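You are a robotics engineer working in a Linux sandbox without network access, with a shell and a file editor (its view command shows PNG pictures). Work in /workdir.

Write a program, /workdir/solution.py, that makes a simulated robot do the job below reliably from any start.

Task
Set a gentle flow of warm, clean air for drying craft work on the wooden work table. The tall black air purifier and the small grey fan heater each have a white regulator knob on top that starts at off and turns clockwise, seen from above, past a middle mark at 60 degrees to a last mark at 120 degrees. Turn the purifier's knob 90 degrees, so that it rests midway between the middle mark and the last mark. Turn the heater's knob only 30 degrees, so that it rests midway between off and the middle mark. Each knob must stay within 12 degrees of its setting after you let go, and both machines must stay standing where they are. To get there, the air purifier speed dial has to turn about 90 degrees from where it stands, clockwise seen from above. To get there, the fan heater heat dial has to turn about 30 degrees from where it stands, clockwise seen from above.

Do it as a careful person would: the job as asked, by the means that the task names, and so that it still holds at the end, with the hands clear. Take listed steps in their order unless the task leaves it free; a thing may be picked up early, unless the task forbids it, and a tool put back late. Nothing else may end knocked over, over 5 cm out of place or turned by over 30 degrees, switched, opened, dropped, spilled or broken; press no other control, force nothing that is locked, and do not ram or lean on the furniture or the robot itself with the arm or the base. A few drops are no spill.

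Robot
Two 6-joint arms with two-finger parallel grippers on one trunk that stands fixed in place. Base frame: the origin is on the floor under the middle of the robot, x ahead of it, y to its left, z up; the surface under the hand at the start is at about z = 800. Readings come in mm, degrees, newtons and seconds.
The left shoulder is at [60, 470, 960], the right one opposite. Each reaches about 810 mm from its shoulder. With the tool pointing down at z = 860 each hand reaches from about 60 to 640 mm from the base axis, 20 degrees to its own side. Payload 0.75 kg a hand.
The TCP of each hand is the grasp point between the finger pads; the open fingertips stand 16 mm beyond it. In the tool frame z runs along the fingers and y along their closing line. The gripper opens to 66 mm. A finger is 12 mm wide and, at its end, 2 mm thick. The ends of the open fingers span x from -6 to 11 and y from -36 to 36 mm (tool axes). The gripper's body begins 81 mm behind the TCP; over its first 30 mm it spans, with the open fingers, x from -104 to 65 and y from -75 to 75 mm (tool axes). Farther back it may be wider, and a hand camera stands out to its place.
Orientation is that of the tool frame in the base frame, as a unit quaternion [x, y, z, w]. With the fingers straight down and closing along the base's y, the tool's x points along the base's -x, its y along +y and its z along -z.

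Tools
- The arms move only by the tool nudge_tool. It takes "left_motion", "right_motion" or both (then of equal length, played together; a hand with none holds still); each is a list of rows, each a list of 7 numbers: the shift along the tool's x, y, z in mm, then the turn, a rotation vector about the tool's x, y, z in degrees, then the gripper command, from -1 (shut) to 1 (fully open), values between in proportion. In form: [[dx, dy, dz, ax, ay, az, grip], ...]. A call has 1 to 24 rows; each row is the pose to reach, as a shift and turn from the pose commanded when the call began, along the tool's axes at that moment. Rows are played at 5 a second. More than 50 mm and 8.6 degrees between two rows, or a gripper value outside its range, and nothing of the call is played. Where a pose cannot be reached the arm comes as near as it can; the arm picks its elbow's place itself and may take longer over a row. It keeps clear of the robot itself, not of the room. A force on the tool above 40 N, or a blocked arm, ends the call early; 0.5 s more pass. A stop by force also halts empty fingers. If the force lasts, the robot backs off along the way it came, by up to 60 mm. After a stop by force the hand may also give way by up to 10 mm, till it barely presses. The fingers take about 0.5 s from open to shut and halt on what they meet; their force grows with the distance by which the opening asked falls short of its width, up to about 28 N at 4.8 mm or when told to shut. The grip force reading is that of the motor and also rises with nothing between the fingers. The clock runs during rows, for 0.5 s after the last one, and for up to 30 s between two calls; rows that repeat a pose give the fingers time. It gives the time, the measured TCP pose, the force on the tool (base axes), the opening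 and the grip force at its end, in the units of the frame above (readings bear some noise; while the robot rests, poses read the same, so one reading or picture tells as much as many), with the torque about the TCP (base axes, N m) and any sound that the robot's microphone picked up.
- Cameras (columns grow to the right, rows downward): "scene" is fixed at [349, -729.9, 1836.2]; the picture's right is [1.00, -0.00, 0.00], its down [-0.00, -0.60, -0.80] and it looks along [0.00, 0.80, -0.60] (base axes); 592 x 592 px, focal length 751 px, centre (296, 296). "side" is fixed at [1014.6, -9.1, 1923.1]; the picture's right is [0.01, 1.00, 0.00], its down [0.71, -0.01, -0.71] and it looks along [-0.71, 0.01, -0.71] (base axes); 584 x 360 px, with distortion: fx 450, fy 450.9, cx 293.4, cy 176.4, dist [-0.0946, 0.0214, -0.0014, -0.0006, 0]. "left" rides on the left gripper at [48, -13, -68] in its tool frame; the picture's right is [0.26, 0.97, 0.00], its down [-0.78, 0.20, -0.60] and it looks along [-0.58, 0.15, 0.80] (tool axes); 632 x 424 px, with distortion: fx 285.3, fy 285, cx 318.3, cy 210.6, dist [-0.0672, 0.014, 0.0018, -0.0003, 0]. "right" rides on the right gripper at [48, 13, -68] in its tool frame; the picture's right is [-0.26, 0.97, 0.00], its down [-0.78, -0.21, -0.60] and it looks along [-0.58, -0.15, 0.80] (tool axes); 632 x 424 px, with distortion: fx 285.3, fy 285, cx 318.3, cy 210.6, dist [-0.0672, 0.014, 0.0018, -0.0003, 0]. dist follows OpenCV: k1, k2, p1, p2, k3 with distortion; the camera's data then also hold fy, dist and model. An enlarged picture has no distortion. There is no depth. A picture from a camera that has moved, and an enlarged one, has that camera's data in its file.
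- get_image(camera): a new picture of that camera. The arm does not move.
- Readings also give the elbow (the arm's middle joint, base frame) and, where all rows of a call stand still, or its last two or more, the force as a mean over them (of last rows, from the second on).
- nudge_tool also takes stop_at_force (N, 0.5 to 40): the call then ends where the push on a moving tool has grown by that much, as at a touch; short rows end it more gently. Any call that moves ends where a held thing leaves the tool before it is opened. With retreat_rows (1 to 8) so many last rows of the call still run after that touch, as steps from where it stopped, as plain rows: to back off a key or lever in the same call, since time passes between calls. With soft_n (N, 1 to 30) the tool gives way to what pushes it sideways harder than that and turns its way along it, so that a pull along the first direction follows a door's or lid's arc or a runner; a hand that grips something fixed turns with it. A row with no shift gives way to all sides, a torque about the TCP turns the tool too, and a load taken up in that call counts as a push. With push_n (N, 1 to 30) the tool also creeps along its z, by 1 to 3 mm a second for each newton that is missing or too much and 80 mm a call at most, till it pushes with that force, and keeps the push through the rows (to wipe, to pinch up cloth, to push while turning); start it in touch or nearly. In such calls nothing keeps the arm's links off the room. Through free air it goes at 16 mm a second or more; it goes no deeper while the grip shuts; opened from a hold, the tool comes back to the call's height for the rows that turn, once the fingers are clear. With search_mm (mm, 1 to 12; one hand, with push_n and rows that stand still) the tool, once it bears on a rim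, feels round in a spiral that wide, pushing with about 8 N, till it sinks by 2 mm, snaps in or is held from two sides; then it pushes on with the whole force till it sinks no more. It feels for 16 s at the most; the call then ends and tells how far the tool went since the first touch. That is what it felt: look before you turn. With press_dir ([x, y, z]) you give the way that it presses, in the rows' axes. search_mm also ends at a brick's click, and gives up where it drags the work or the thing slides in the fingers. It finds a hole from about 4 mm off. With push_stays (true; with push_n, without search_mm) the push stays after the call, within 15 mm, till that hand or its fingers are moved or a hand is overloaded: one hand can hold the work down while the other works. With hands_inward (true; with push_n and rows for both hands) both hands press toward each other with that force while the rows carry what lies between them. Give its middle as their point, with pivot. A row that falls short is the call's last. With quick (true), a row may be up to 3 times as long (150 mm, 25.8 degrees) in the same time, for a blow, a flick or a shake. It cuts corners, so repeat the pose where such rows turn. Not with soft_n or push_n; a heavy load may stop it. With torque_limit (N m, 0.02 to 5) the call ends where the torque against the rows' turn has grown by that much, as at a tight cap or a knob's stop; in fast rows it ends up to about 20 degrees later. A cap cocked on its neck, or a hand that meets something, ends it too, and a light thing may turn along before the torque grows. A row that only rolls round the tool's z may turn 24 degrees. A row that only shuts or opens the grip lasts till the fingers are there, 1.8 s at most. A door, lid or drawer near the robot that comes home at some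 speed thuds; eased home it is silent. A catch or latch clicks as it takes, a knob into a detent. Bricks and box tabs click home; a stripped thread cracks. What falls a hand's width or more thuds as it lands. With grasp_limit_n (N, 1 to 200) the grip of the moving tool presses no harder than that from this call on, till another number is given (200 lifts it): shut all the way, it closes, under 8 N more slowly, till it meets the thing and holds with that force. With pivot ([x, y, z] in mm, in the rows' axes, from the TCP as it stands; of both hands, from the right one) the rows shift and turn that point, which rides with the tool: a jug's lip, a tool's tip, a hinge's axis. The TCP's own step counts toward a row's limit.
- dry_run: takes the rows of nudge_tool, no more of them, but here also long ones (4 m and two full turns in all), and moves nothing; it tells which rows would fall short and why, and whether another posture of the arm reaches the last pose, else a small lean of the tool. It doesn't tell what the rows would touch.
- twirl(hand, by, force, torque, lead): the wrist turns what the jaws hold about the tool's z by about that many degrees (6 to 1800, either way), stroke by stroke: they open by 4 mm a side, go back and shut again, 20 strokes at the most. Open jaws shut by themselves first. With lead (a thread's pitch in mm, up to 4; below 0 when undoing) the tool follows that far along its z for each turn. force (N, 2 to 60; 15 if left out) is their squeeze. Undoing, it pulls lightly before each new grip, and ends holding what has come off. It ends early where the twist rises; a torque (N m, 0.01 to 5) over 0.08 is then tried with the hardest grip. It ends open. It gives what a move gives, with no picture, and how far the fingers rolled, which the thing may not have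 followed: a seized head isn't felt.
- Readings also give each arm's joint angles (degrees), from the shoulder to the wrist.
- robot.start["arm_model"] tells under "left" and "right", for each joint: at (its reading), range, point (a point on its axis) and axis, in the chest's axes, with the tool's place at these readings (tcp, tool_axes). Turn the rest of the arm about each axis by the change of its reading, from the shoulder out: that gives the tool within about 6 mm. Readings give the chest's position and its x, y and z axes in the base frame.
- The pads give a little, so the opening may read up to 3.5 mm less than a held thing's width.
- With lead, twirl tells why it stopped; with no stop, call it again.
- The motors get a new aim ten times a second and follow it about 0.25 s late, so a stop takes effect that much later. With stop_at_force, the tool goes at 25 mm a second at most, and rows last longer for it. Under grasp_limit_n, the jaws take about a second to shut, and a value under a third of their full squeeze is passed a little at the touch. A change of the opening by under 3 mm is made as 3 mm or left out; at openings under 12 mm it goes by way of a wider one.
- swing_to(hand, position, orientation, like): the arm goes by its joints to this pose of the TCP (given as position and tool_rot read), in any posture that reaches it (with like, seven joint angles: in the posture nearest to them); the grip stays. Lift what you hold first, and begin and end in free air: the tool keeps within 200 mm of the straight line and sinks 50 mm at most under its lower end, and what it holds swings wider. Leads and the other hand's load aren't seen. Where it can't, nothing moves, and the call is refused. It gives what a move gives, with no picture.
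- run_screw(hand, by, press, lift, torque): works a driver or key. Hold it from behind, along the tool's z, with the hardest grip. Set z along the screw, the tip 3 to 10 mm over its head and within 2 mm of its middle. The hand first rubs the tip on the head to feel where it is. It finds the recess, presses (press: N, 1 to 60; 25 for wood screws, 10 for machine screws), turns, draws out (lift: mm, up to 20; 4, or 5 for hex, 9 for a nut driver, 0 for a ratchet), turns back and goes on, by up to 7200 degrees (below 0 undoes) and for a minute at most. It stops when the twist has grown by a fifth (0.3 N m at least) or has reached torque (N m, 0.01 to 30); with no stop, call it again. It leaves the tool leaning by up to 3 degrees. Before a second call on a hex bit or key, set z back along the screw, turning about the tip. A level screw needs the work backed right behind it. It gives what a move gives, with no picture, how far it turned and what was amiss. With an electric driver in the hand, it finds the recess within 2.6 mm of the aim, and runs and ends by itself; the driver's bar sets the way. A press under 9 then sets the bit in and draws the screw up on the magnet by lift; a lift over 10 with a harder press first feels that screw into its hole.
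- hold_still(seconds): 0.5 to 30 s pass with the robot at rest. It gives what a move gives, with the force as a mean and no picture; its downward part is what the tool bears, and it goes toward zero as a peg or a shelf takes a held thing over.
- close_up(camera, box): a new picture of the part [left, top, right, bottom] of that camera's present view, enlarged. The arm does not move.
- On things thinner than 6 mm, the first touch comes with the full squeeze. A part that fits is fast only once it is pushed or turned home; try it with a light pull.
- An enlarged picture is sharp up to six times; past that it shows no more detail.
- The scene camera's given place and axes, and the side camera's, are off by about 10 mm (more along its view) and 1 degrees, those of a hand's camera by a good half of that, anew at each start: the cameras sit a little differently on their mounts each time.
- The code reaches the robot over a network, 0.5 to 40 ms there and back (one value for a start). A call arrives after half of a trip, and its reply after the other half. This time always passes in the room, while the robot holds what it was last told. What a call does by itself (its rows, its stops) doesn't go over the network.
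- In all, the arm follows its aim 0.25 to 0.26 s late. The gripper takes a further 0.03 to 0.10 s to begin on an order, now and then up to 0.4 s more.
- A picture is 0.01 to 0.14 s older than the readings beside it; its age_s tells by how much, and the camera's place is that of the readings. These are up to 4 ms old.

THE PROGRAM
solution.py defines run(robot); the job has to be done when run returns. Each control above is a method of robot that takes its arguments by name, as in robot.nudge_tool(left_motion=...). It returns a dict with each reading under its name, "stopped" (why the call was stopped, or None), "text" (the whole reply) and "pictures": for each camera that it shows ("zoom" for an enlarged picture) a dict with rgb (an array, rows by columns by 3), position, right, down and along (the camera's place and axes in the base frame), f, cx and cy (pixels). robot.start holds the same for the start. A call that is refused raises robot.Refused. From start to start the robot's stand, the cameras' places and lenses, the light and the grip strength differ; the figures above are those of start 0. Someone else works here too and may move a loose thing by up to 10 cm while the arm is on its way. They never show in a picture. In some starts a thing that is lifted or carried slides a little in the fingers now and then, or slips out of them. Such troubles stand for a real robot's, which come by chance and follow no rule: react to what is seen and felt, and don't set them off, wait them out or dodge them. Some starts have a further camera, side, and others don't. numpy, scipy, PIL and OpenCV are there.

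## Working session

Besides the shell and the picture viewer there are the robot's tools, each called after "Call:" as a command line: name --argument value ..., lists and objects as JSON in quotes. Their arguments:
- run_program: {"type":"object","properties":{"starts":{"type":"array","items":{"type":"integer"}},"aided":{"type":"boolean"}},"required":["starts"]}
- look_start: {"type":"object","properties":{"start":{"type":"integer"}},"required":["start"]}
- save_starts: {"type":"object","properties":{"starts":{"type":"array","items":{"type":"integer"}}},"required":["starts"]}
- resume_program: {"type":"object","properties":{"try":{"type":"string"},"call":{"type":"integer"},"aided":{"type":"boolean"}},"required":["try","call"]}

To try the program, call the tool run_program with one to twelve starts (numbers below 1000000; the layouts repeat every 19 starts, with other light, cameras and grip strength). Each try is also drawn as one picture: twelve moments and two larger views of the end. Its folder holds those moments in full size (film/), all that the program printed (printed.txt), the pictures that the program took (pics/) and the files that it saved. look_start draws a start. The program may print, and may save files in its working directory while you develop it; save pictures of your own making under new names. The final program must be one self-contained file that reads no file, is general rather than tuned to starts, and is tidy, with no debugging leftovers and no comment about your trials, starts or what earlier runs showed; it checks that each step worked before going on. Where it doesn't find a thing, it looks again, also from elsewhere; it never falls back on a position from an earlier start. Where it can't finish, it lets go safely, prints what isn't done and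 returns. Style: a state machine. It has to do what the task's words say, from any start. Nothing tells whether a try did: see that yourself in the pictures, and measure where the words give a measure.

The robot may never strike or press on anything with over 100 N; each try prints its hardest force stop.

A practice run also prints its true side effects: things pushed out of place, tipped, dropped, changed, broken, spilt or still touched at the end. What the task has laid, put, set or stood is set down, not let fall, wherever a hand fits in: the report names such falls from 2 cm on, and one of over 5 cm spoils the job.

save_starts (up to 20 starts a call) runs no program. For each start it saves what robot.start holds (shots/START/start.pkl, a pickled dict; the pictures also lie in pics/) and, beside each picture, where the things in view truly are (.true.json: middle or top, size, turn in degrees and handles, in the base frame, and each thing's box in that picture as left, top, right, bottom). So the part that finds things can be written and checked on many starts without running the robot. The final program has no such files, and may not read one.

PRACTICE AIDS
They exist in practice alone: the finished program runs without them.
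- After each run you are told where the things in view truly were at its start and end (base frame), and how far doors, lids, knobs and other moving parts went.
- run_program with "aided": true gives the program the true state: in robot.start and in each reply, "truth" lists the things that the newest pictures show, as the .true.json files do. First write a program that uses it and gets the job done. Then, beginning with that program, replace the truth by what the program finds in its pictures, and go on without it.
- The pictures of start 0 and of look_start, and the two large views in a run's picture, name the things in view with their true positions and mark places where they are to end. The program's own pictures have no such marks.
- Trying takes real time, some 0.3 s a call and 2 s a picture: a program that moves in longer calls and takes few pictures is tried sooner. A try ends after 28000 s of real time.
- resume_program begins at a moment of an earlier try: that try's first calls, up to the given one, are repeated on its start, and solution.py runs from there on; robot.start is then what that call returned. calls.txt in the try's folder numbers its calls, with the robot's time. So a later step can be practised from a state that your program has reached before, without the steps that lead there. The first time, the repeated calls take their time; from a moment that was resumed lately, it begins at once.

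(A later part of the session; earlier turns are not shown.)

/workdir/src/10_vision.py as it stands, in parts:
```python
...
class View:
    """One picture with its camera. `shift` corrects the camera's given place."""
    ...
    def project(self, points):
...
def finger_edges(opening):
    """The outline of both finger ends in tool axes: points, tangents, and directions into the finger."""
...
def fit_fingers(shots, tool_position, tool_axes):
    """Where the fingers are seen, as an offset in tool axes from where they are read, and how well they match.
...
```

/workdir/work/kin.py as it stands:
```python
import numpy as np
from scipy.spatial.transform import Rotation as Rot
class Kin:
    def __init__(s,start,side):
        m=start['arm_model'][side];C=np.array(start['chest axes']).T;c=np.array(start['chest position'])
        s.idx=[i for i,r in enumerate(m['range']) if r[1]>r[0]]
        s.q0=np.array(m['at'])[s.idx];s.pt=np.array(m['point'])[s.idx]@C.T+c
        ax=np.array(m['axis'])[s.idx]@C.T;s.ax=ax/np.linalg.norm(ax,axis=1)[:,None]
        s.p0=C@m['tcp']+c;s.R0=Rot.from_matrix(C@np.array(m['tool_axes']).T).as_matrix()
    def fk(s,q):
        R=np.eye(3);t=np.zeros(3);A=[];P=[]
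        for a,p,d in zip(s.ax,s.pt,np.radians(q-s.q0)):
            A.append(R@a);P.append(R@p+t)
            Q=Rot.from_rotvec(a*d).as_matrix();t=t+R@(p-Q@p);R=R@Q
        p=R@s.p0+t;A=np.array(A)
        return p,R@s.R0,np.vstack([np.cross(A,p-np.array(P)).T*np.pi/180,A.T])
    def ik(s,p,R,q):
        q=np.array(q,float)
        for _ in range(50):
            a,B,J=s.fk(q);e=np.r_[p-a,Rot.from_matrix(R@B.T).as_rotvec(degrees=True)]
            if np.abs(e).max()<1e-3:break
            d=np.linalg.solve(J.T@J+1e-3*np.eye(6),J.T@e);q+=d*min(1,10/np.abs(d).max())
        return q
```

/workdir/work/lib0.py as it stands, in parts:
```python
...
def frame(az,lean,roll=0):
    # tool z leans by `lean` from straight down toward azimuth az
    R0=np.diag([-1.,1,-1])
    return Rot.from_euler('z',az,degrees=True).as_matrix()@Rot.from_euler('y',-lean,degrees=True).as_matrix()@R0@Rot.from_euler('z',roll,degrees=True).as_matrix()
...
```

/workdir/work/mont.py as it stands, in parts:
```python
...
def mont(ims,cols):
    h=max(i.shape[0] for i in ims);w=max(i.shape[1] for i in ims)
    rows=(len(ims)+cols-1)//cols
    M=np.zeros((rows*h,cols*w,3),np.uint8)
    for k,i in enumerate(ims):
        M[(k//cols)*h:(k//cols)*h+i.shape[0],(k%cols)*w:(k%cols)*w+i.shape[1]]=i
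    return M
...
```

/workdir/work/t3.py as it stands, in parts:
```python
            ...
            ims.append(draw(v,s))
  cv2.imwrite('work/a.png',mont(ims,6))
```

```bash
cd /workdir; grep -v '^left_\|^right_\|^chest' runs/006_start0/printed.txt | cut -c1-200; cat > work/t4.py <<'E'
import sys,pickle
sys.path.insert(0,'work');from mont import mont
import cv2,numpy as np
out=pickle.load(open(sys.argv[1],'rb'));ims=[]
for o in out:
    im=o['pic']['rgb'][:,:,::-1].copy()
    if 'full' in o:im=im[::-1,::-1].copy()
    k=360/max(im.shape[:2]);im=cv2.resize(im,None,fx=k,fy=k,interpolation=cv2.INTER_AREA)
    cv2.putText(im,f"{o['tag']} {o['now']}",(5,20),0,0.6,(0,255,255),2);ims.append(im)
cv2.imwrite('work/a.png',mont(ims,5))
E
python work/t4.py runs/006_start0/e5.pkl
```

```text
left fingers [ 2.84  1.   -1.01] 0.26928717109149586
lean 50.0 az -31.534791905188296
  look far: foot [-7.43 -1.32  0.63] K [-2.95  1.78  5.81] ang -1.5 tilt [-2.1   3.04  0.  ] q 0.52 0.44 true 0.0
  look near: foot [-6.87  0.8   1.05] K [-3.83  3.34  3.72] ang -1.1 tilt [-2.4   2.87  0.  ] q 0.53 0.41 true 0.0
down14 aim [-20.24 -28.45  38.77] tip [-22.53 -28.5   41.91] F [1.04 0.99 7.9 ] now 0.0 None None
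down5 aim [-14.71 -27.15  23.86] tip [-16.42 -28.95  26.98] F [1.97 0.04 6.6 ] now 0.0 None None
down0 aim [-11.28 -24.21  18.87] tip [-13.39 -27.08  22.33] F [ 0.46 -1.13  6.  ] now 0.0 None None
push0 aim [-10.89 -20.12  18.55] tip [-12.31 -22.58  20.18] F [-6.12 -0.35 -2.6 ] now 0.0 None None
push1 aim [-10.89 -17.12  18.55] tip [-11.86 -19.6   19.16] F [-0.96 -1.3   4.5 ] now 0.0 None None
push2 aim [-10.89 -14.12  18.55] tip [-11.77 -17.02  18.85] F [-1.92 -1.65  1.  ] now 0.0 None None
push3 aim [-10.89 -11.12  18.55] tip [-11.59 -14.42  18.85] F [-4.6 -1.3 -0.1] now 0.0 None None
push4 aim [-10.89  -8.12  18.55] tip [-11.52 -14.4   18.64] F [-4.11 -2.29 -0.8 ] now 0.0 None None
push5 aim [-10.89  -5.12  18.55] tip [-11.3  -14.21  18.55] F [-0.82 -3.44  3.2 ] now 0.6 None None
  look push5: foot [-5.63  3.8   1.01] K [-5.03  4.43  1.75] ang -3.8 tilt [-1.75  1.63  0.  ] q 0.42 0.09 true 0.6
push6 aim [-12.85   1.24  18.55] tip [-11.35 -14.08  14.78] F [ 4.89 -8.73  6.7 ] now 1.1 None None
push7 aim [-12.91   3.84  18.55] tip [-11.32 -14.    14.58] F [ 4.91 -7.43  6.7 ] now 1.3 None None
push8 aim [-12.52   6.4   18.55] tip [-11.38 -13.94  14.38] F [  4.74 -10.59   7.4 ] now 1.4 None None
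push9 aim [-11.7    8.86  18.55] tip [-11.3  -13.95  14.37] F [ -3.47 -11.75  -1.2 ] now 1.6 None None
push10 aim [-10.46  11.15  18.55] tip [-11.33 -10.41  14.27] F [-12.34  -9.92  -7.5 ] now 10.9 None None
  look push10: foot [-3.65  6.02  1.57] K [-3.16  6.56  2.38] ang -10.1 tilt [-1.93  1.74  0.  ] q 0.43 0.04 true 12.5
t: 26.0
left joints allow a turn about the tool's z of: [170.0, -170.0]
back1.5 aim [-17.32  10.95  31.61] tip [-11.39   4.87  15.81] F [12.47 -1.39  8.  ] now 81.3 None None
back3 aim [-24.51  10.74  44.48] tip [-16.99   8.21  26.64] F [ 4.83 -0.79 -2.4 ] now 81.4 None None
back4.5 aim [-32.04  10.51  57.16] tip [-23.86   8.39  39.09] F [ 2.61 -2.15 -8.7 ] now 81.4 None None
back6 aim [-39.9   10.28  69.64] tip [-32.     8.3   54.37] F [10.12 -0.24  5.1 ] now 81.4 None None
away aim [-75.  -0.  95.] tip [-68.84  -0.17  84.84] F [ -3.75   0.75 -10.8 ] now 81.4 None None
near aim [-48.  -5.  60.] tip [-50.3   -5.94  63.07] F [-0.93  1.89  5.7 ] now 81.4 None None
  look after: foot [-6.86  0.94  1.64] K [-6.    2.73  2.4 ] ang -81.6 tilt [-1.59  0.76  0.  ] q 0.51 0.39 true 81.4
right fingers [-5.84 -5.28  4.48] 0.40303616844811574
lean 50.0 az 36.645649164620316
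  look far: foot [ -5.21  -6.68 -12.82] K [  1.33 -10.08  -6.23] ang -0.8 tilt [1.9  3.64 0.  ] q 0.60 0.44 true 0.0
  look near: foot [-3.16 -7.91 -9.45] K [ 0.75 -9.94 -6.3 ] ang -1.4 tilt [2.01 3.86 0.  ] q 0.58 0.41 true 0.0
down14 aim [-25.77  -7.42  39.64] tip [-29.59  -7.37  35.97] F [-12.82  -0.81  -3.6 ] now 0.0 None None
down5 aim [-19.83  -4.47  30.67] tip [-23.63  -6.21  27.86] F [-12.04  -0.27  -2.8 ] now 0.0 None None
down0 aim [-15.86  -1.46  24.81] tip [-19.06  -3.08  23.83] F [-6.91 -2.09 -0.2 ] now 0.0 None None
push0 aim [-14.62   0.77  22.98] tip [-17.36  -0.32  22.55] F [-7.58  1.03  0.9 ] now 0.0 None None
push1 aim [-13.07   2.74  22.98] tip [-16.63   2.09  19.81] F [-12.03  -1.77  -1.7 ] now 0.0 None None
push2 aim [-11.53   4.71  22.98] tip [-15.98   2.18  19.41] F [-15.06  -0.14  -1.1 ] now 0.2 None None
push3 aim [-11.13   6.23  22.98] tip [-15.21   1.86  19.11] F [-16.23  -2.38  -1.4 ] now 0.3 None None
push4 aim [-10.57   7.7   22.98] tip [-14.41   2.06  20.  ] F [-17.35  -1.55  -5.1 ] now 0.3 None None
  look push4: foot [  5.99 -11.46 -10.14] K [  8.62 -11.81  -7.63] ang -105.1 tilt [0.89 6.69 0.  ] q 0.39 0.16 true 0.3
push5 aim [-9.86  9.11 22.98] tip [-13.37   2.82  20.6 ] F [-17.18  -4.67  -3.3 ] now 0.4 None None
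push6 aim [-9.   10.43 22.98] tip [-12.49   3.28  21.22] F [-17.04  -4.65  -3.6 ] now 0.5 None None
push7 aim [-8.01 11.66 22.98] tip [-11.24   4.98  22.37] F [-16.37  -2.9   -2.1 ] now 0.7 None None
  look push7: foot [ 3.1  -6.57 -4.34] K [ 4.27 -6.89 -3.48] ang -25.2 tilt [0.93 3.37 0.  ] q 0.54 0.07 true 0.7
t: 60.0
right joints allow a turn about the tool's z of: [170.0, -170.0]
back1.5 aim [-10.28  11.65  36.14] tip [-11.58   4.92  22.22] F [-3.21 -2.97 -6.4 ] now 0.7 None None
back3 aim [-12.88  11.64  49.24] tip [-13.22   9.83  32.26] F [ 1.74 -0.67 -5.4 ] now 0.0 None None
back4.5 aim [-15.83  11.63  62.26] tip [-15.23  10.78  44.72] F [ 2.1  -1.19 -7.5 ] now 0.0 None None
back6 aim [-19.11  11.62  75.21] tip [-18.06  12.49  59.79] F [ 6.32 -0.72 -4.8 ] now 0.0 None None
away aim [-75.   0.  95.] tip [-71.78   1.58  87.16] F [12.53  1.77  2.7 ] now 0.0 None None
near aim [-48.  -5.  60.] tip [-48.9   -4.46  62.98] F [1.51 1.87 5.9 ] now 0.0 None None
  look after: foot [-3.01 -8.13 -9.23] K [  1.25 -10.3   -6.29] ang -0.7 tilt [1.93 3.78 0.  ] q 0.58 0.43 true 0.0
```

View /workdir/work/a.png

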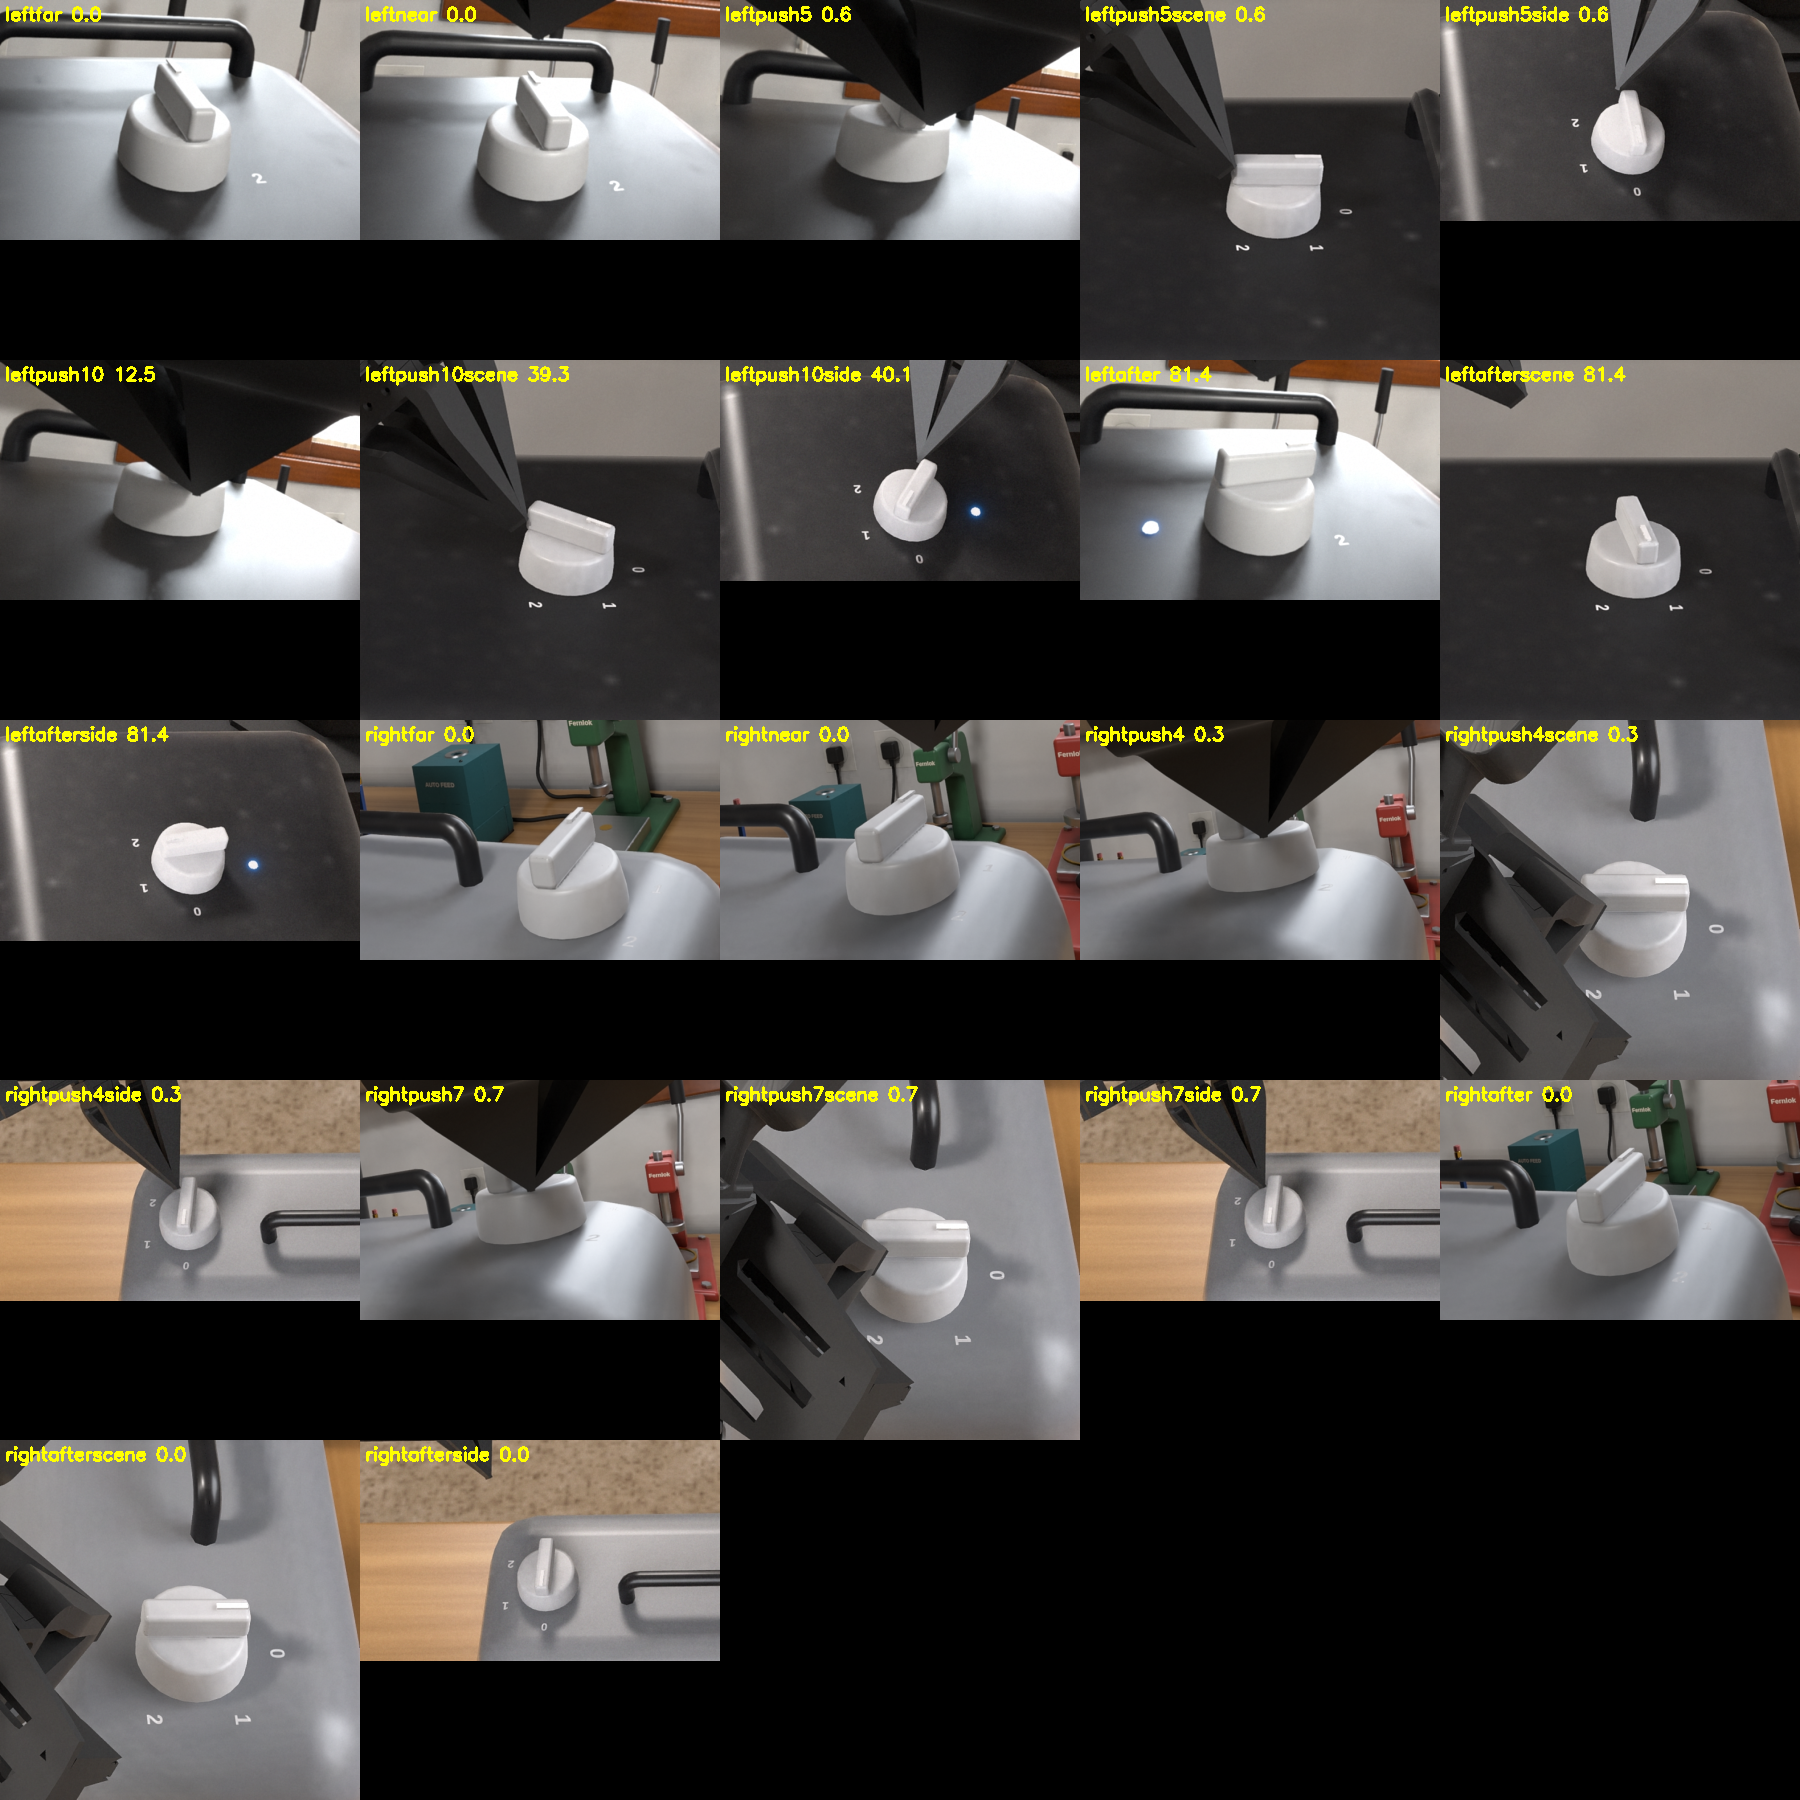

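```bash
cd /workdir; python - <<'E'
import pickle,json,glob
f=glob.glob('shots/0/**/*scene*.true.json',recursive=True);print(f)
for t in json.load(open(f[0])):
    if 'dial' in t['name'] or 'heater' in t['name'] or 'purifier' in t['name']:print(t)
E
cat runs/006_start0/calls.txt | cut -c1-120 | head -50
```

```text
['shots/0/pics/000_scene.true.json']
1 0.1 s close_up
2 2.0 s nudge_tool
3 2.0 s close_up
4 4.1 s nudge_tool
5 7.2 s nudge_tool
6 7.2 s get_image
7 7.2 s close_up
8 9.5 s nudge_tool
9 9.5 s get_image
10 9.5 s close_up
11 12.3 s nudge_tool
12 13.8 s nudge_tool
13 14.9 s nudge_tool
14 16.1 s nudge_tool
15 17.0 s nudge_tool
16 17.9 s nudge_tool
17 18.8 s nudge_tool
18 19.7 s nudge_tool
19 20.6 s nudge_tool
20 20.6 s get_image
21 20.6 s close_up
22 21.0 s close_up
23 21.0 s close_up
24 22.3 s nudge_tool
25 23.2 s nudge_tool
26 24.1 s nudge_tool
27 25.1 s nudge_tool
28 26.0 s nudge_tool
29 26.0 s get_image
30 26.0 s close_up
31 26.3 s close_up
32 26.3 s close_up
33 27.2 s nudge_tool
34 28.2 s nudge_tool
35 29.1 s nudge_tool
36 30.0 s nudge_tool
37 31.3 s nudge_tool
38 33.0 s nudge_tool
39 33.0 s get_image
40 33.0 s close_up
41 33.4 s close_up
42 33.4 s close_up
43 35.5 s nudge_tool
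44 37.8 s nudge_tool
45 39.5 s nudge_tool
46 39.5 s close_up
47 41.5 s nudge_tool
48 41.5 s close_up
49 45.1 s nudge_tool
50 45.1 s get_imageTraceback (most recent call last):
  File "<stdin>", line 4, in <module>
TypeError: string indices must be integers, not 'str'
```

```bash
cd /workdir; python - <<'E'
import pickle,cv2,sys,numpy as np
sys.path.insert(0,'work');from mont import mont
out=pickle.load(open('runs/006_start0/e5.pkl','rb'));ims=[]
for o in out:
    if o['tag'] in('leftpush5scene','leftpush5side','leftpush10scene','leftpush10side','rightpush4side','rightpush7side'):
        im=o['pic']['rgb'][:,:,::-1];h,w=im.shape[:2];s=int(min(h,w)*.35)
        im=cv2.resize(im[h//2-s:h//2+s,w//2-s:w//2+s],(560,560),interpolation=cv2.INTER_CUBIC)
        im=(255*(im/255.)**.7).astype(np.uint8)
        cv2.putText(im,f"{o['tag']} {o['now']}",(5,20),0,0.6,(0,255,255),2);ims.append(im)
cv2.imwrite('work/a.png',mont(ims,3))
E
```

```text
(no output)
```

View /workdir/work/a.png

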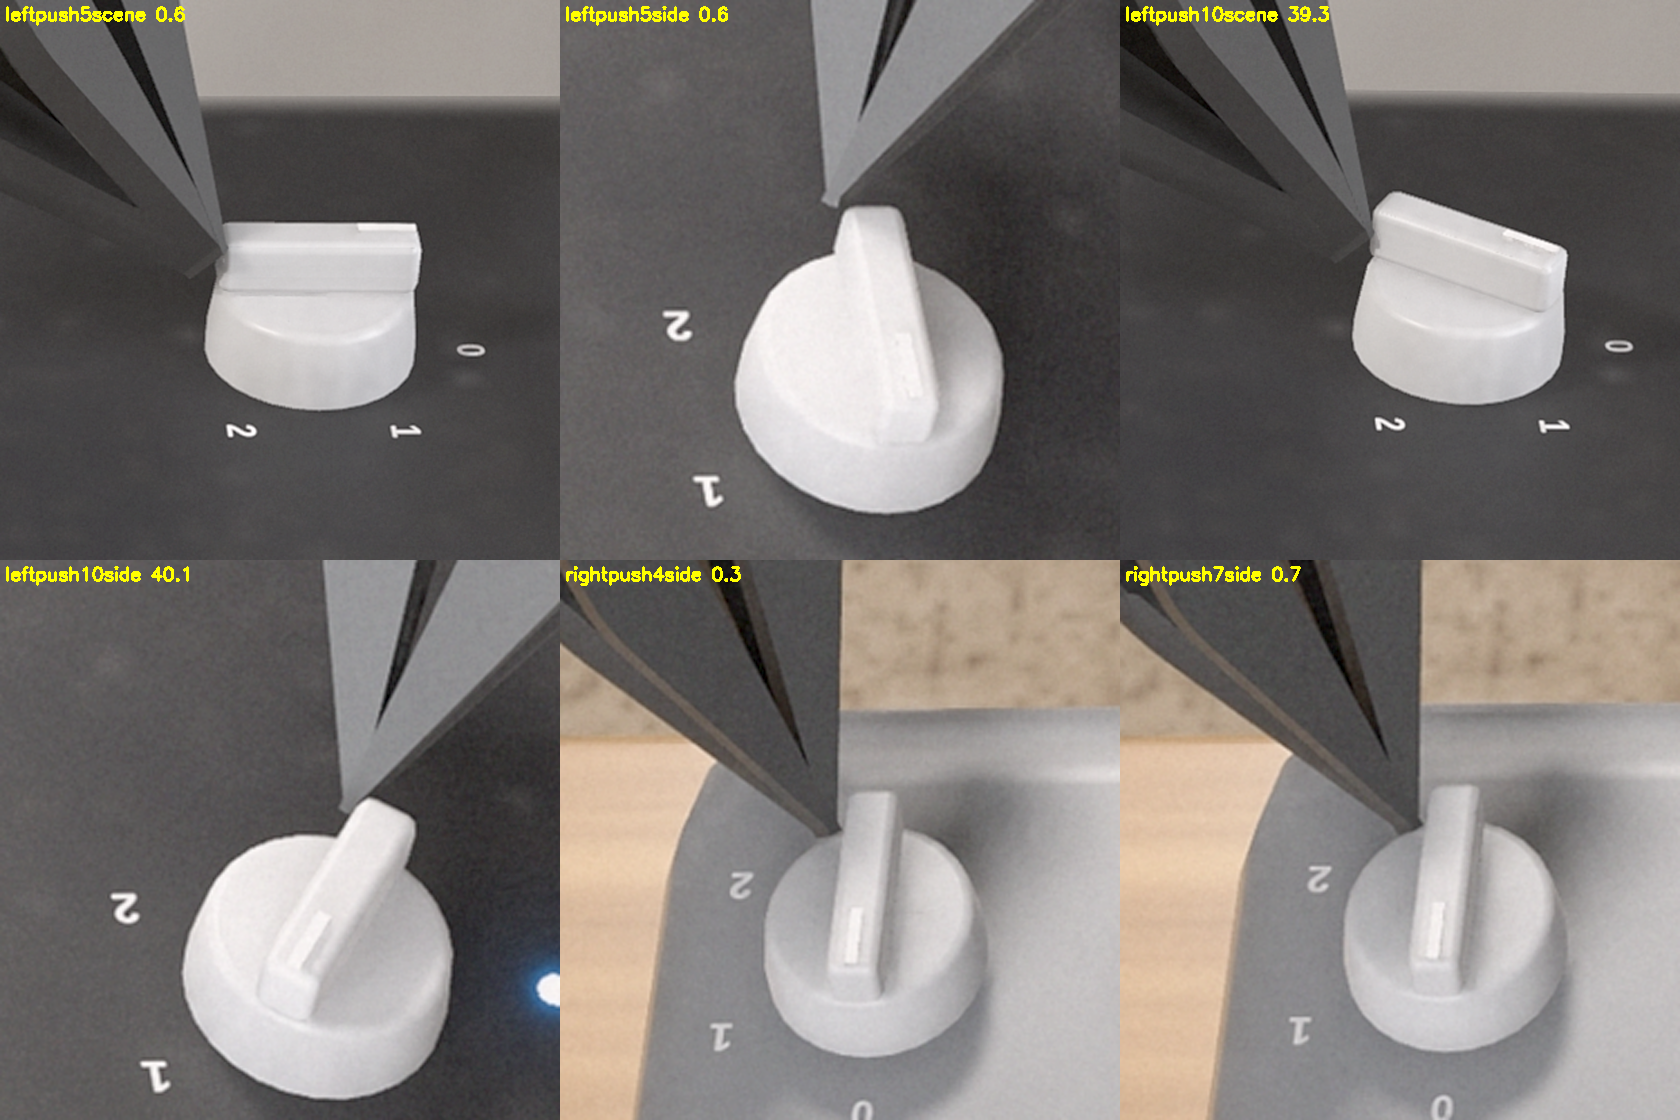

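```bash
cd /workdir; python - <<'E'
import pickle,json,glob
d=json.load(open('shots/0/pics/000_scene.true.json'))
print(d.keys())
for k,v in d.items():
    if isinstance(v,list):
        for t in v:
            if isinstance(t,dict) and ('heater' in t['name'] or 'purifier' in t['name']):print(t)
    else: print(k,v)
s=pickle.load(open('shots/0/start.pkl','rb'))
print(s['arm_model']['left'])
print(s['chest position'],s['chest axes'])
E
```

```text
dict_keys(['time_s', 'things'])
time_s 0.0
{'name': 'air purifier speed dial', 'centre': [500.0, 200.0, 1204.0], 'handles': [[500.0, 200.0, 1203.0]], 'moves': 'turns', 'axis': [0.0, 0.0, -1.0], 'pivot': [500.0, 200.0, 1193.0], 'now': 0.0, 'shut_open': [0.0, 120.0], 'box': [387, 250, 413, 273]}
{'name': 'fan heater heat dial', 'centre': [470.0, -165.0, 1034.0], 'handles': [[470.0, -165.0, 1033.0]], 'moves': 'turns', 'axis': [0.0, 0.0, -1.0], 'pivot': [470.0, -165.0, 1023.0], 'now': 0.0, 'shut_open': [0.0, 120.0], 'box': [380, 526, 411, 558]}
{'name': 'air purifier', 'centre': [500.0, 200.0, 1011.0], 'size': [220.0, 220.0, 422.0], 'yaw': -90.0, 'tilt': 0, 'foot_top_z': [800.0, 1222.0], 'handles': [[568.0, 200.0, 1214.0]], 'box': [319, 232, 480, 485]}
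{'at': [0.12, -19.28, 0.0, 90.81, -0.03, 108.88, 0.12], 'range': [[-175.0, 175.0], [-104.0, 70.0], [0.0, 0.0], [2.0, 178.0], [-175.0, 175.0], [-105.0, 126.0], [-175.0, 175.0]], 'point': [[60.0, 470.0, -48.0], [60.0, 470.0, 0.0], [60.0, 470.0, 0.0], [17.2, 470.1, 302.8], [206.9, 469.7, 366.2], [301.7, 469.5, 397.9], [301.0, 469.6, 293.1]], 'axis': [[0.0, 0.0, -1.0], [0.002, 1.0, 0.0], [0.0, 0.0, 0.0], [0.002, 1.0, 0.0], [-0.9485, 0.0019, -0.3167], [0.0019, 1.0, 0.0005], [0.0073, -0.0005, 1.0]], 'slides': [False, False, False, False, False, False, False], 'tcp': [300.3, 469.6, 198.1], 'tool_axes': [[-1.0, -0.0011, 0.0065], [-0.0011, 1.0, 0.0005], [-0.0065, 0.0005, -1.0]]}
[-0.1, -0.1, 959.9] [[1.0, 0.0, 0.0], [0.0, 1.0, 0.0], [0.0, 0.0, 1.0]]
```

```bash
cd /workdir; cat > work/k1.py <<'E'
import pickle,sys
exec(open('work/lib0.py').read());exec(open('work/kin.py').read())
st=pickle.load(open('shots/1/start.pkl','rb'));kin=Kin(st,'left')
K=np.array([650,200,1193.]);S=np.array([60,470,960.]);az=np.degrees(np.arctan2(*(K-S)[1::-1]))
def clear(P):
    q=np.abs(P-[K[0],K[1],0]);d=np.array([max(q[0]-85,0),max(q[1]-85,0),max(P[2]-(K[2]-25),0)])
    return np.linalg.norm(d)-25
g=np.array([2.5,0,9])
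for h in(17,):
  for lean in(56,58,60,62,64,66,68):
    line=f'h{h} lean{lean}: '
    for phi in(25,15,0,-15,-25):
        R=frame(az+phi,lean);p=K+[0,0,h]-R@g
        q=kin.ik(p,R,[24,20,50,0,60,0]);w=p-200*R[:,2]
        line+=f'| {phi}: d{np.linalg.norm(w-S):.0f} sh{q[1]:.0f} el{q[2]:.0f} c{clear(p+R@[65,-13,-81]):.0f} '
    print(line)
E
python work/k1.py; cat runs/004_start1/printed.txt | cut -c1-150 | head -60
```

```text
h17 lean56: | 25: d620 sh40 el17 c22 | 15: d609 sh39 el16 c23 | 0: d603 sh35 el23 c20 | -15: d609 sh39 el16 c16 | -25: d620 sh40 el17 c16 
h17 lean58: | 25: d614 sh38 el20 c19 | 15: d603 sh36 el23 c19 | 0: d596 sh31 el32 c17 | -15: d603 sh36 el23 c12 | -25: d614 sh38 el20 c12 
h17 lean60: | 25: d608 sh44 el8 c16 | 15: d596 sh32 el32 c16 | 0: d589 sh28 el38 c13 | -15: d596 sh32 el32 c9 | -25: d608 sh44 el8 c8 
h17 lean62: | 25: d601 sh36 el25 c13 | 15: d590 sh29 el38 c13 | 0: d583 sh26 el43 c10 | -15: d590 sh29 el38 c5 | -25: d601 sh36 el25 c4 
h17 lean64: | 25: d595 sh33 el33 c9 | 15: d583 sh27 el43 c10 | 0: d576 sh24 el47 c7 | -15: d583 sh27 el43 c1 | -25: d595 sh33 el33 c0 
h17 lean66: | 25: d589 sh31 el38 c6 | 15: d577 sh25 el47 c7 | 0: d570 sh23 el51 c3 | -15: d577 sh25 el47 c-3 | -25: d589 sh31 el38 c-3 
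h17 lean68: | 25: d584 sh29 el42 c3 | 15: d571 sh24 el50 c4 | 0: d563 sh21 el55 c-0 | -15: d571 sh24 el50 c-6 | -25: d584 sh29 el42 c-7 
arr t=6.4 cmd [-0.  0.  0.] read [-0.94  2.33 -1.28] dR [0.17 0.61 0.48] F [-22.66   0.74 -19.4 ]
  wait t=7.5 cmd [-0.  0.  0.] read [-0.38  1.82 -1.38] dR [0.21 0.46 0.47] F [-22.35   0.77 -17.6 ]
  wait t=9.0 cmd [-0.  0.  0.] read [-0.3   1.63 -1.18] dR [0.16 0.45 0.32] F [-20.73   0.85 -15.4 ]
  wait t=11.5 cmd [-0.  0.  0.] read [-0.17  1.36 -0.98] dR [0.16 0.45 0.32] F [-17.42   0.82 -12.6 ]
  wait t=16.1 cmd [-0.  0.  0.] read [ 0.1   1.49 -0.68] dR [0.16 0.45 0.32] F [-13.18   0.68  -8.4 ]
  wait t=24.6 cmd [-0.  0.  0.] read [ 0.57  0.93 -1.28] dR [0.22 0.46 0.22] F [-8.42 -0.11 -4.4 ]
ax0 t=25.3 cmd [2. 0. 0.] read [ 1.24  0.69 -1.08] dR [0.18 0.4  0.3 ] F [-24.7    0.14 -19.3 ]
ax0 t=26.1 cmd [ 4. -0.  0.] read [ 2.94  0.81 -1.48] dR [0.18 0.4  0.3 ] F [-25.1    0.06 -19.8 ]
ax0 t=26.8 cmd [ 6. -0.  0.] read [ 5.85  0.71 -1.48] dR [0.14 0.55 0.31] F [-25.62   0.48 -20.1 ]
ax0 t=27.6 cmd [ 8. -0.  0.] read [ 7.5   0.69 -1.88] dR [0.14 0.55 0.31] F [-25.1    0.06 -19.8 ]
ax0 t=28.3 cmd [10. -0.  0.] read [ 9.97  0.83 -1.98] dR [0.14 0.55 0.31] F [-25.44   0.56 -19.9 ]
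ax0 t=29.1 cmd [ 8. -0.  0.] read [10.32  0.78 -1.58] dR [0.18 0.4  0.3 ] F [-3.1  -0.43 -0.6 ]
ax0 t=29.8 cmd [ 6. -0.  0.] read [11.92  0.41 -9.48] dR [0.13 1.33 0.26] F [17.53  0.87 14.4 ]
ax0 t=30.6 cmd [ 4. -0.  0.] read [ 13.36   0.63 -17.48] dR [0.21 2.19 0.28] F [27.28  0.72 17.4 ]
ax0 t=31.3 cmd [2. 0. 0.] read [ 13.54   0.49 -21.28] dR [0.13 2.54 0.27] F [30.64 -0.39 18.5 ]
ax0 t=32.0 cmd [0. 0. 0.] read [ 10.85   0.35 -21.48] dR [0.15 2.44 0.28] F [30.11 -0.19 19.2 ]
ax0 t=32.8 cmd [-2. -0.  0.] read [  9.33   0.54 -22.38] dR [0.13 2.54 0.27] F [29.56 -0.44 16.9 ]
ax0 t=33.5 cmd [-4.  0.  0.] read [  6.38   0.51 -21.88] dR [0.16 2.39 0.26] F [29.65 -0.4  18.7 ]
  wait t=35.1 cmd [-4.  0.  0.] read [  6.2    0.43 -21.88] dR [0.16 2.39 0.26] F [26.88  0.86 16.1 ]
  wait t=39.6 cmd [-4.  0.  0.] read [  5.74   0.22 -21.08] dR [0.14 2.28 0.12] F [20.9 -0.  11.5]
ax0 t=40.4 cmd [0. 0. 0.] read [  3.72   0.06 -10.58] dR [0.21 1.25 0.17] F [-15.92   0.41 -15.1 ]
ax1 t=41.1 cmd [-0.  2.  0.] read [ 3.23  0.17 -8.68] dR [0.24 1.09 0.16] F [-17.54  -1.32 -16.8 ]
ax1 t=41.8 cmd [0. 4. 0.] read [ 3.27  2.5  -8.18] dR [0.16 0.97 0.12] F [-18.98  -0.11 -17.3 ]
ax1 t=42.6 cmd [0. 6. 0.] read [ 2.97  4.12 -6.98] dR [0.16 0.97 0.12] F [-20.06  -1.81 -17.3 ]
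ax1 t=43.3 cmd [-0.  8.  0.] read [ 3.08  6.04 -7.18] dR [0.11 0.96 0.22] F [ 4.01 -0.59  4.2 ]
ax1 t=44.1 cmd [ 0. 10.  0.] read [ 2.88  8.15 -7.08] dR [0.11 0.96 0.22] F [-13.02  -1.12 -11.1 ]
ax1 t=44.8 cmd [-0.  8.  0.] read [ 2.85  8.46 -6.78] dR [0.12 0.91 0.19] F [-19.81   0.28 -16.9 ]
ax1 t=45.6 cmd [0. 6. 0.] read [ 2.93  7.07 -6.78] dR [0.17 0.92 0.1 ] F [-8.67  1.64 -6.6 ]
ax1 t=46.3 cmd [0. 4. 0.] read [ 2.41  4.85 -5.08] dR [0.2  0.82 0.11] F [-20.9    1.21 -18.1 ]
ax1 t=47.0 cmd [-0.  2.  0.] read [ 2.42  2.66 -5.08] dR [0.29 0.84 0.16] F [-6.03  1.64 -4.  ]
ax1 t=47.8 cmd [0. 0. 0.] read [ 2.27  0.83 -4.88] dR [0.29 0.84 0.16] F [-7.18  0.78 -5.6 ]
ax1 t=48.5 cmd [ 0. -2.  0.] read [ 2.52 -0.92 -4.88] dR [0.29 0.84 0.16] F [-9.17  1.52 -6.4 ]
ax1 t=49.3 cmd [-0. -4.  0.] read [ 2.46 -2.71 -4.78] dR [0.29 0.84 0.16] F [-9.69  1.94 -7.8 ]
  wait t=50.8 cmd [-0. -4.  0.] read [ 2.55 -2.89 -4.68] dR [0.29 0.84 0.16] F [-10.45   0.72  -6.1 ]
  wait t=55.4 cmd [-0. -4.  0.] read [ 2.58 -3.21 -4.58] dR [0.29 0.84 0.16] F [-6.95  1.   -3.9 ]
ax1 t=56.1 cmd [0. 0. 0.] read [ 2.69 -1.29 -4.58] dR [0.2  0.82 0.11] F [ 2.14 -0.34  3.6 ]
ax2 t=56.9 cmd [0. 0. 2.] read [ 0.94 -1.32 -0.58] dR [0.22 0.46 0.22] F [-23.61  -0.8  -19.1 ]
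ax2 t=57.6 cmd [0. 0. 4.] read [-0.03 -1.11  2.22] dR [0.23 0.41 0.2 ] F [-25.08  -0.48 -19.2 ]
ax2 t=58.3 cmd [0. 0. 6.] read [-0.61 -1.04  4.92] dR [0.23 0.41 0.2 ] F [-25.35  -0.6  -19.8 ]
ax2 t=59.1 cmd [0. 0. 8.] read [-0.29 -0.78  6.22] dR [0.19 0.4  0.05] F [-24.75  -0.22 -19.6 ]
ax2 t=59.8 cmd [ 0.  0. 10.] read [-0.32 -0.47  8.02] dR [0.2  0.56 0.21] F [-25.48  -0.55 -20.3 ]
ax2 t=60.6 cmd [0. 0. 8.] read [-0.32 -0.47  8.02] dR [0.2  0.56 0.21] F [-7.02 -1.23 -2.5 ]
ax2 t=61.3 cmd [0. 0. 6.] read [ 2.85 -0.44  0.32] dR [0.21 0.98 0.27] F [14.57 -0.59 13.4 ]
ax2 t=62.1 cmd [0. 0. 4.] read [ 5.36 -0.4  -6.88] dR [0.15 1.5  0.17] F [18.87 -1.59 14.6 ]
ax2 t=62.8 cmd [0. 0. 2.] read [  6.47  -0.66 -11.08] dR [0.25 1.78 0.12] F [22.16  0.35 16.6 ]
ax2 t=63.5 cmd [0. 0. 0.] read [  9.74  -0.59 -21.28] dR [0.22 2.4  0.16] F [29.49 -0.03 17.6 ]
ax2 t=64.3 cmd [ 0.  0. -2.] read [  9.29  -0.8  -23.48] dR [0.18 2.55 0.17] F [30.22  0.3  17.6 ]
ax2 t=65.0 cmd [ 0.  0. -4.] read [  9.69  -0.72 -26.08] dR [0.18 2.55 0.17] F [29.21 -0.16 17.3 ]
  wait t=66.6 cmd [ 0.  0. -4.] read [  8.93  -0.74 -25.88] dR [0.22 2.4  0.16] F [27.02 -0.17 15.9 ]
  wait t=71.1 cmd [ 0.  0. -4.] read [  8.66  -0.87 -25.28] dR [0.24 2.3  0.17] F [21.75  0.06 11.5 ]
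ax2 t=71.9 cmd [0. 0. 0.] read [  5.58  -0.63 -14.68] dR [0.28 1.63 0.11] F [-11.31   0.21 -14.  ]
```

```bash
cd /workdir; ls runs/003_start7/film; python - <<'E'
import pickle,cv2,sys,numpy as np
sys.path.insert(0,'work');from mont import mont
ims=[]
for r in('003_start1','003_start7'):
  out=pickle.load(open(f'runs/{r}/e2.pkl','rb'))
  for o in out:
    if o['tag'] in('scene','side'):
        im=o['pictures']['zoom']['rgb'][:,:,::-1]
        ims.append((255*(im/255.)**.6).astype(np.uint8))
cv2.imwrite('work/a.png',mont(ims,2))
E
```

```text
00_0s.png
01_0s.png
02_5s.png
03_5s.png
04_10s.png
05_10s.png
06_17s.png
07_17s.png
08_22s.png
09_22s.png
10_22s.png
11_22s.png
```

View /workdir/work/a.png

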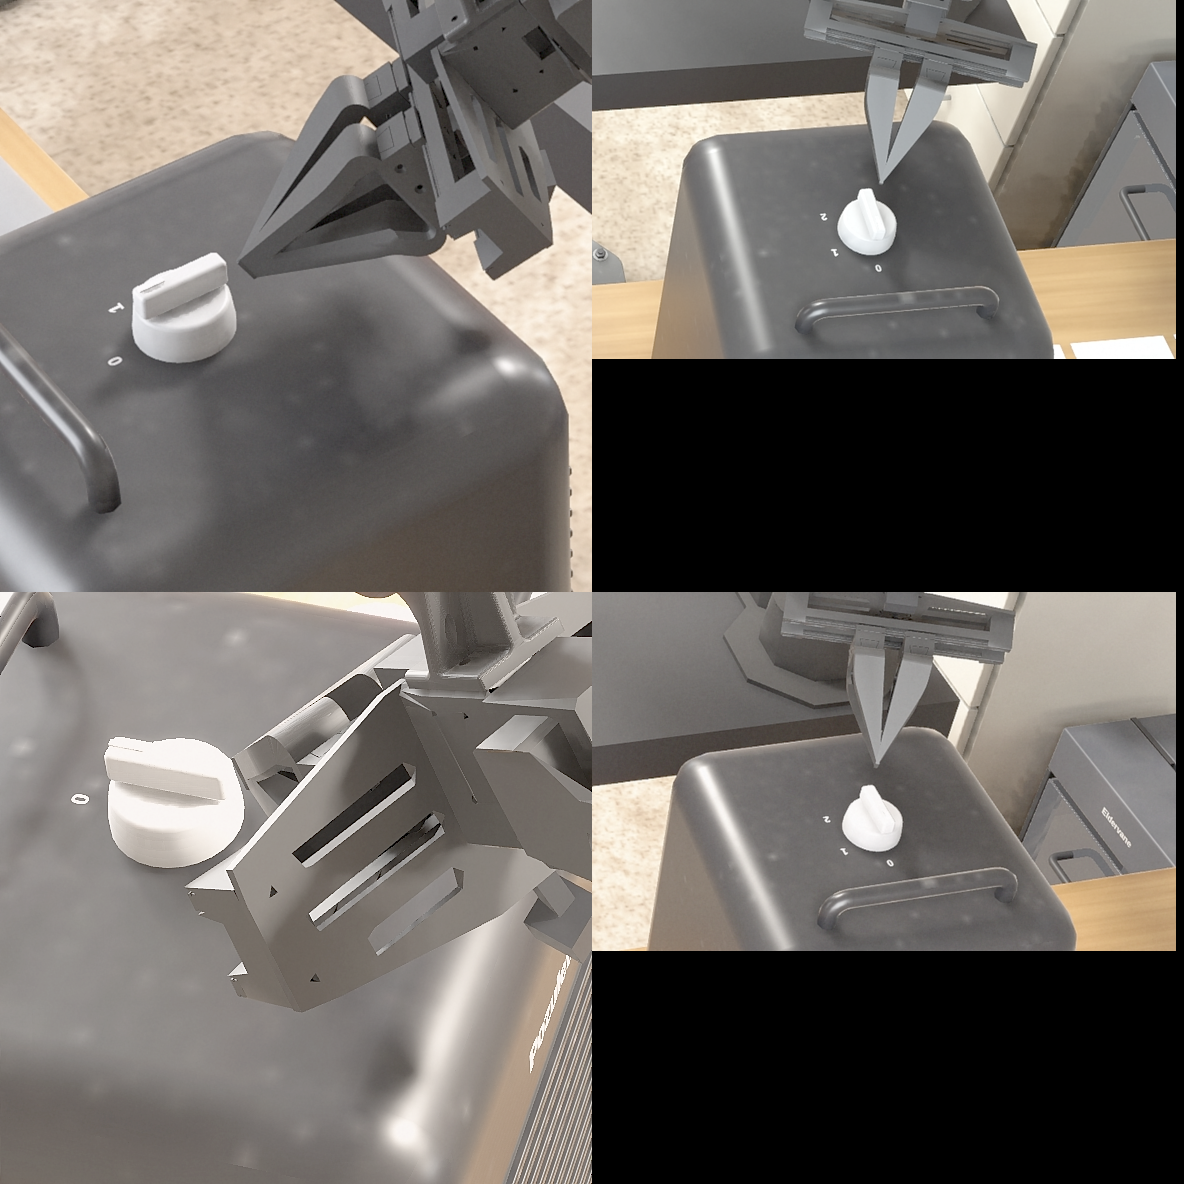

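```bash
cd /workdir; ls runs/006_start0/pics | head -20; cat > work/t5.py <<'E'
import sys,pickle,time,json
exec(open('src/10_vision.py').read())
sys.path.insert(0,'work');from mont import mont
np.set_printoptions(precision=1,suppress=True,linewidth=200)
def load(f):
    d=json.load(open(f+'.json'));d=d.get('camera',d) if isinstance(d.get('camera'),dict) else d
    d['rgb']=cv2.imread(f+'.png')[:,:,::-1];return d
def drawf(v,opening,p,R,off):
    im=(255*(v.rgb[:,:,::-1]/255)**.6).astype(np.uint8).copy()
    for q in v.project(p+(finger_edges(opening)[0]+off)@R.T):cv2.circle(im,(int(q[0]*16),int(q[1]*16)),16,(0,0,255),-1,shift=4)
    return im
if __name__=='__main__':
    s=pickle.load(open('shots/0/start.pkl','rb'));ims=[]
    print(json.load(open('runs/006_start0/pics/001_zoom.json')))
    p=np.array(s['left_position']);R=Rotation.from_quat(s['left_tool_rot']).as_matrix()
    shots={View(load('runs/006_start0/pics/001_zoom')):66.,View(load('runs/006_start0/pics/003_zoom')):0.}
    for sh in(shots,{View(s['pictures']['left']):66.},dict(list(shots.items())[:1])):
        off,m=fit_fingers(sh,p,R);print(off,m)
        ims+=[drawf(v,o,p,R,off) for v,o in shots.items()]
    cv2.imwrite('work/a.png',mont(ims,2))
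E
python work/t5.py
```

```text
000_left.json
000_left.png
000_right.json
000_right.png
000_scene.json
000_scene.png
000_side.json
000_side.png
001_zoom.json
001_zoom.png
003_zoom.json
003_zoom.png
007_left.json
007_left.png
008_zoom.json
008_zoom.png
010_left.json
010_left.png
011_zoom.json
011_zoom.png
{'position': [253.2, 456.2, 1226.5], 'right': [-0.2563, 0.9666, 0.0019], 'down': [0.7793, 0.2055, 0.592], 'along': [0.5718, 0.1532, -0.8059], 'f': 581.3, 'cx': 311.9, 'cy': 276.6, 'age_s': 0.028}
[ 2.8  1.  -1. ] 0.26928717109149586
[ 4.8  1.8 -6.1] 0.5908869602934855
[ 4.7  1.8 -5.9] 0.5882559030946761
```

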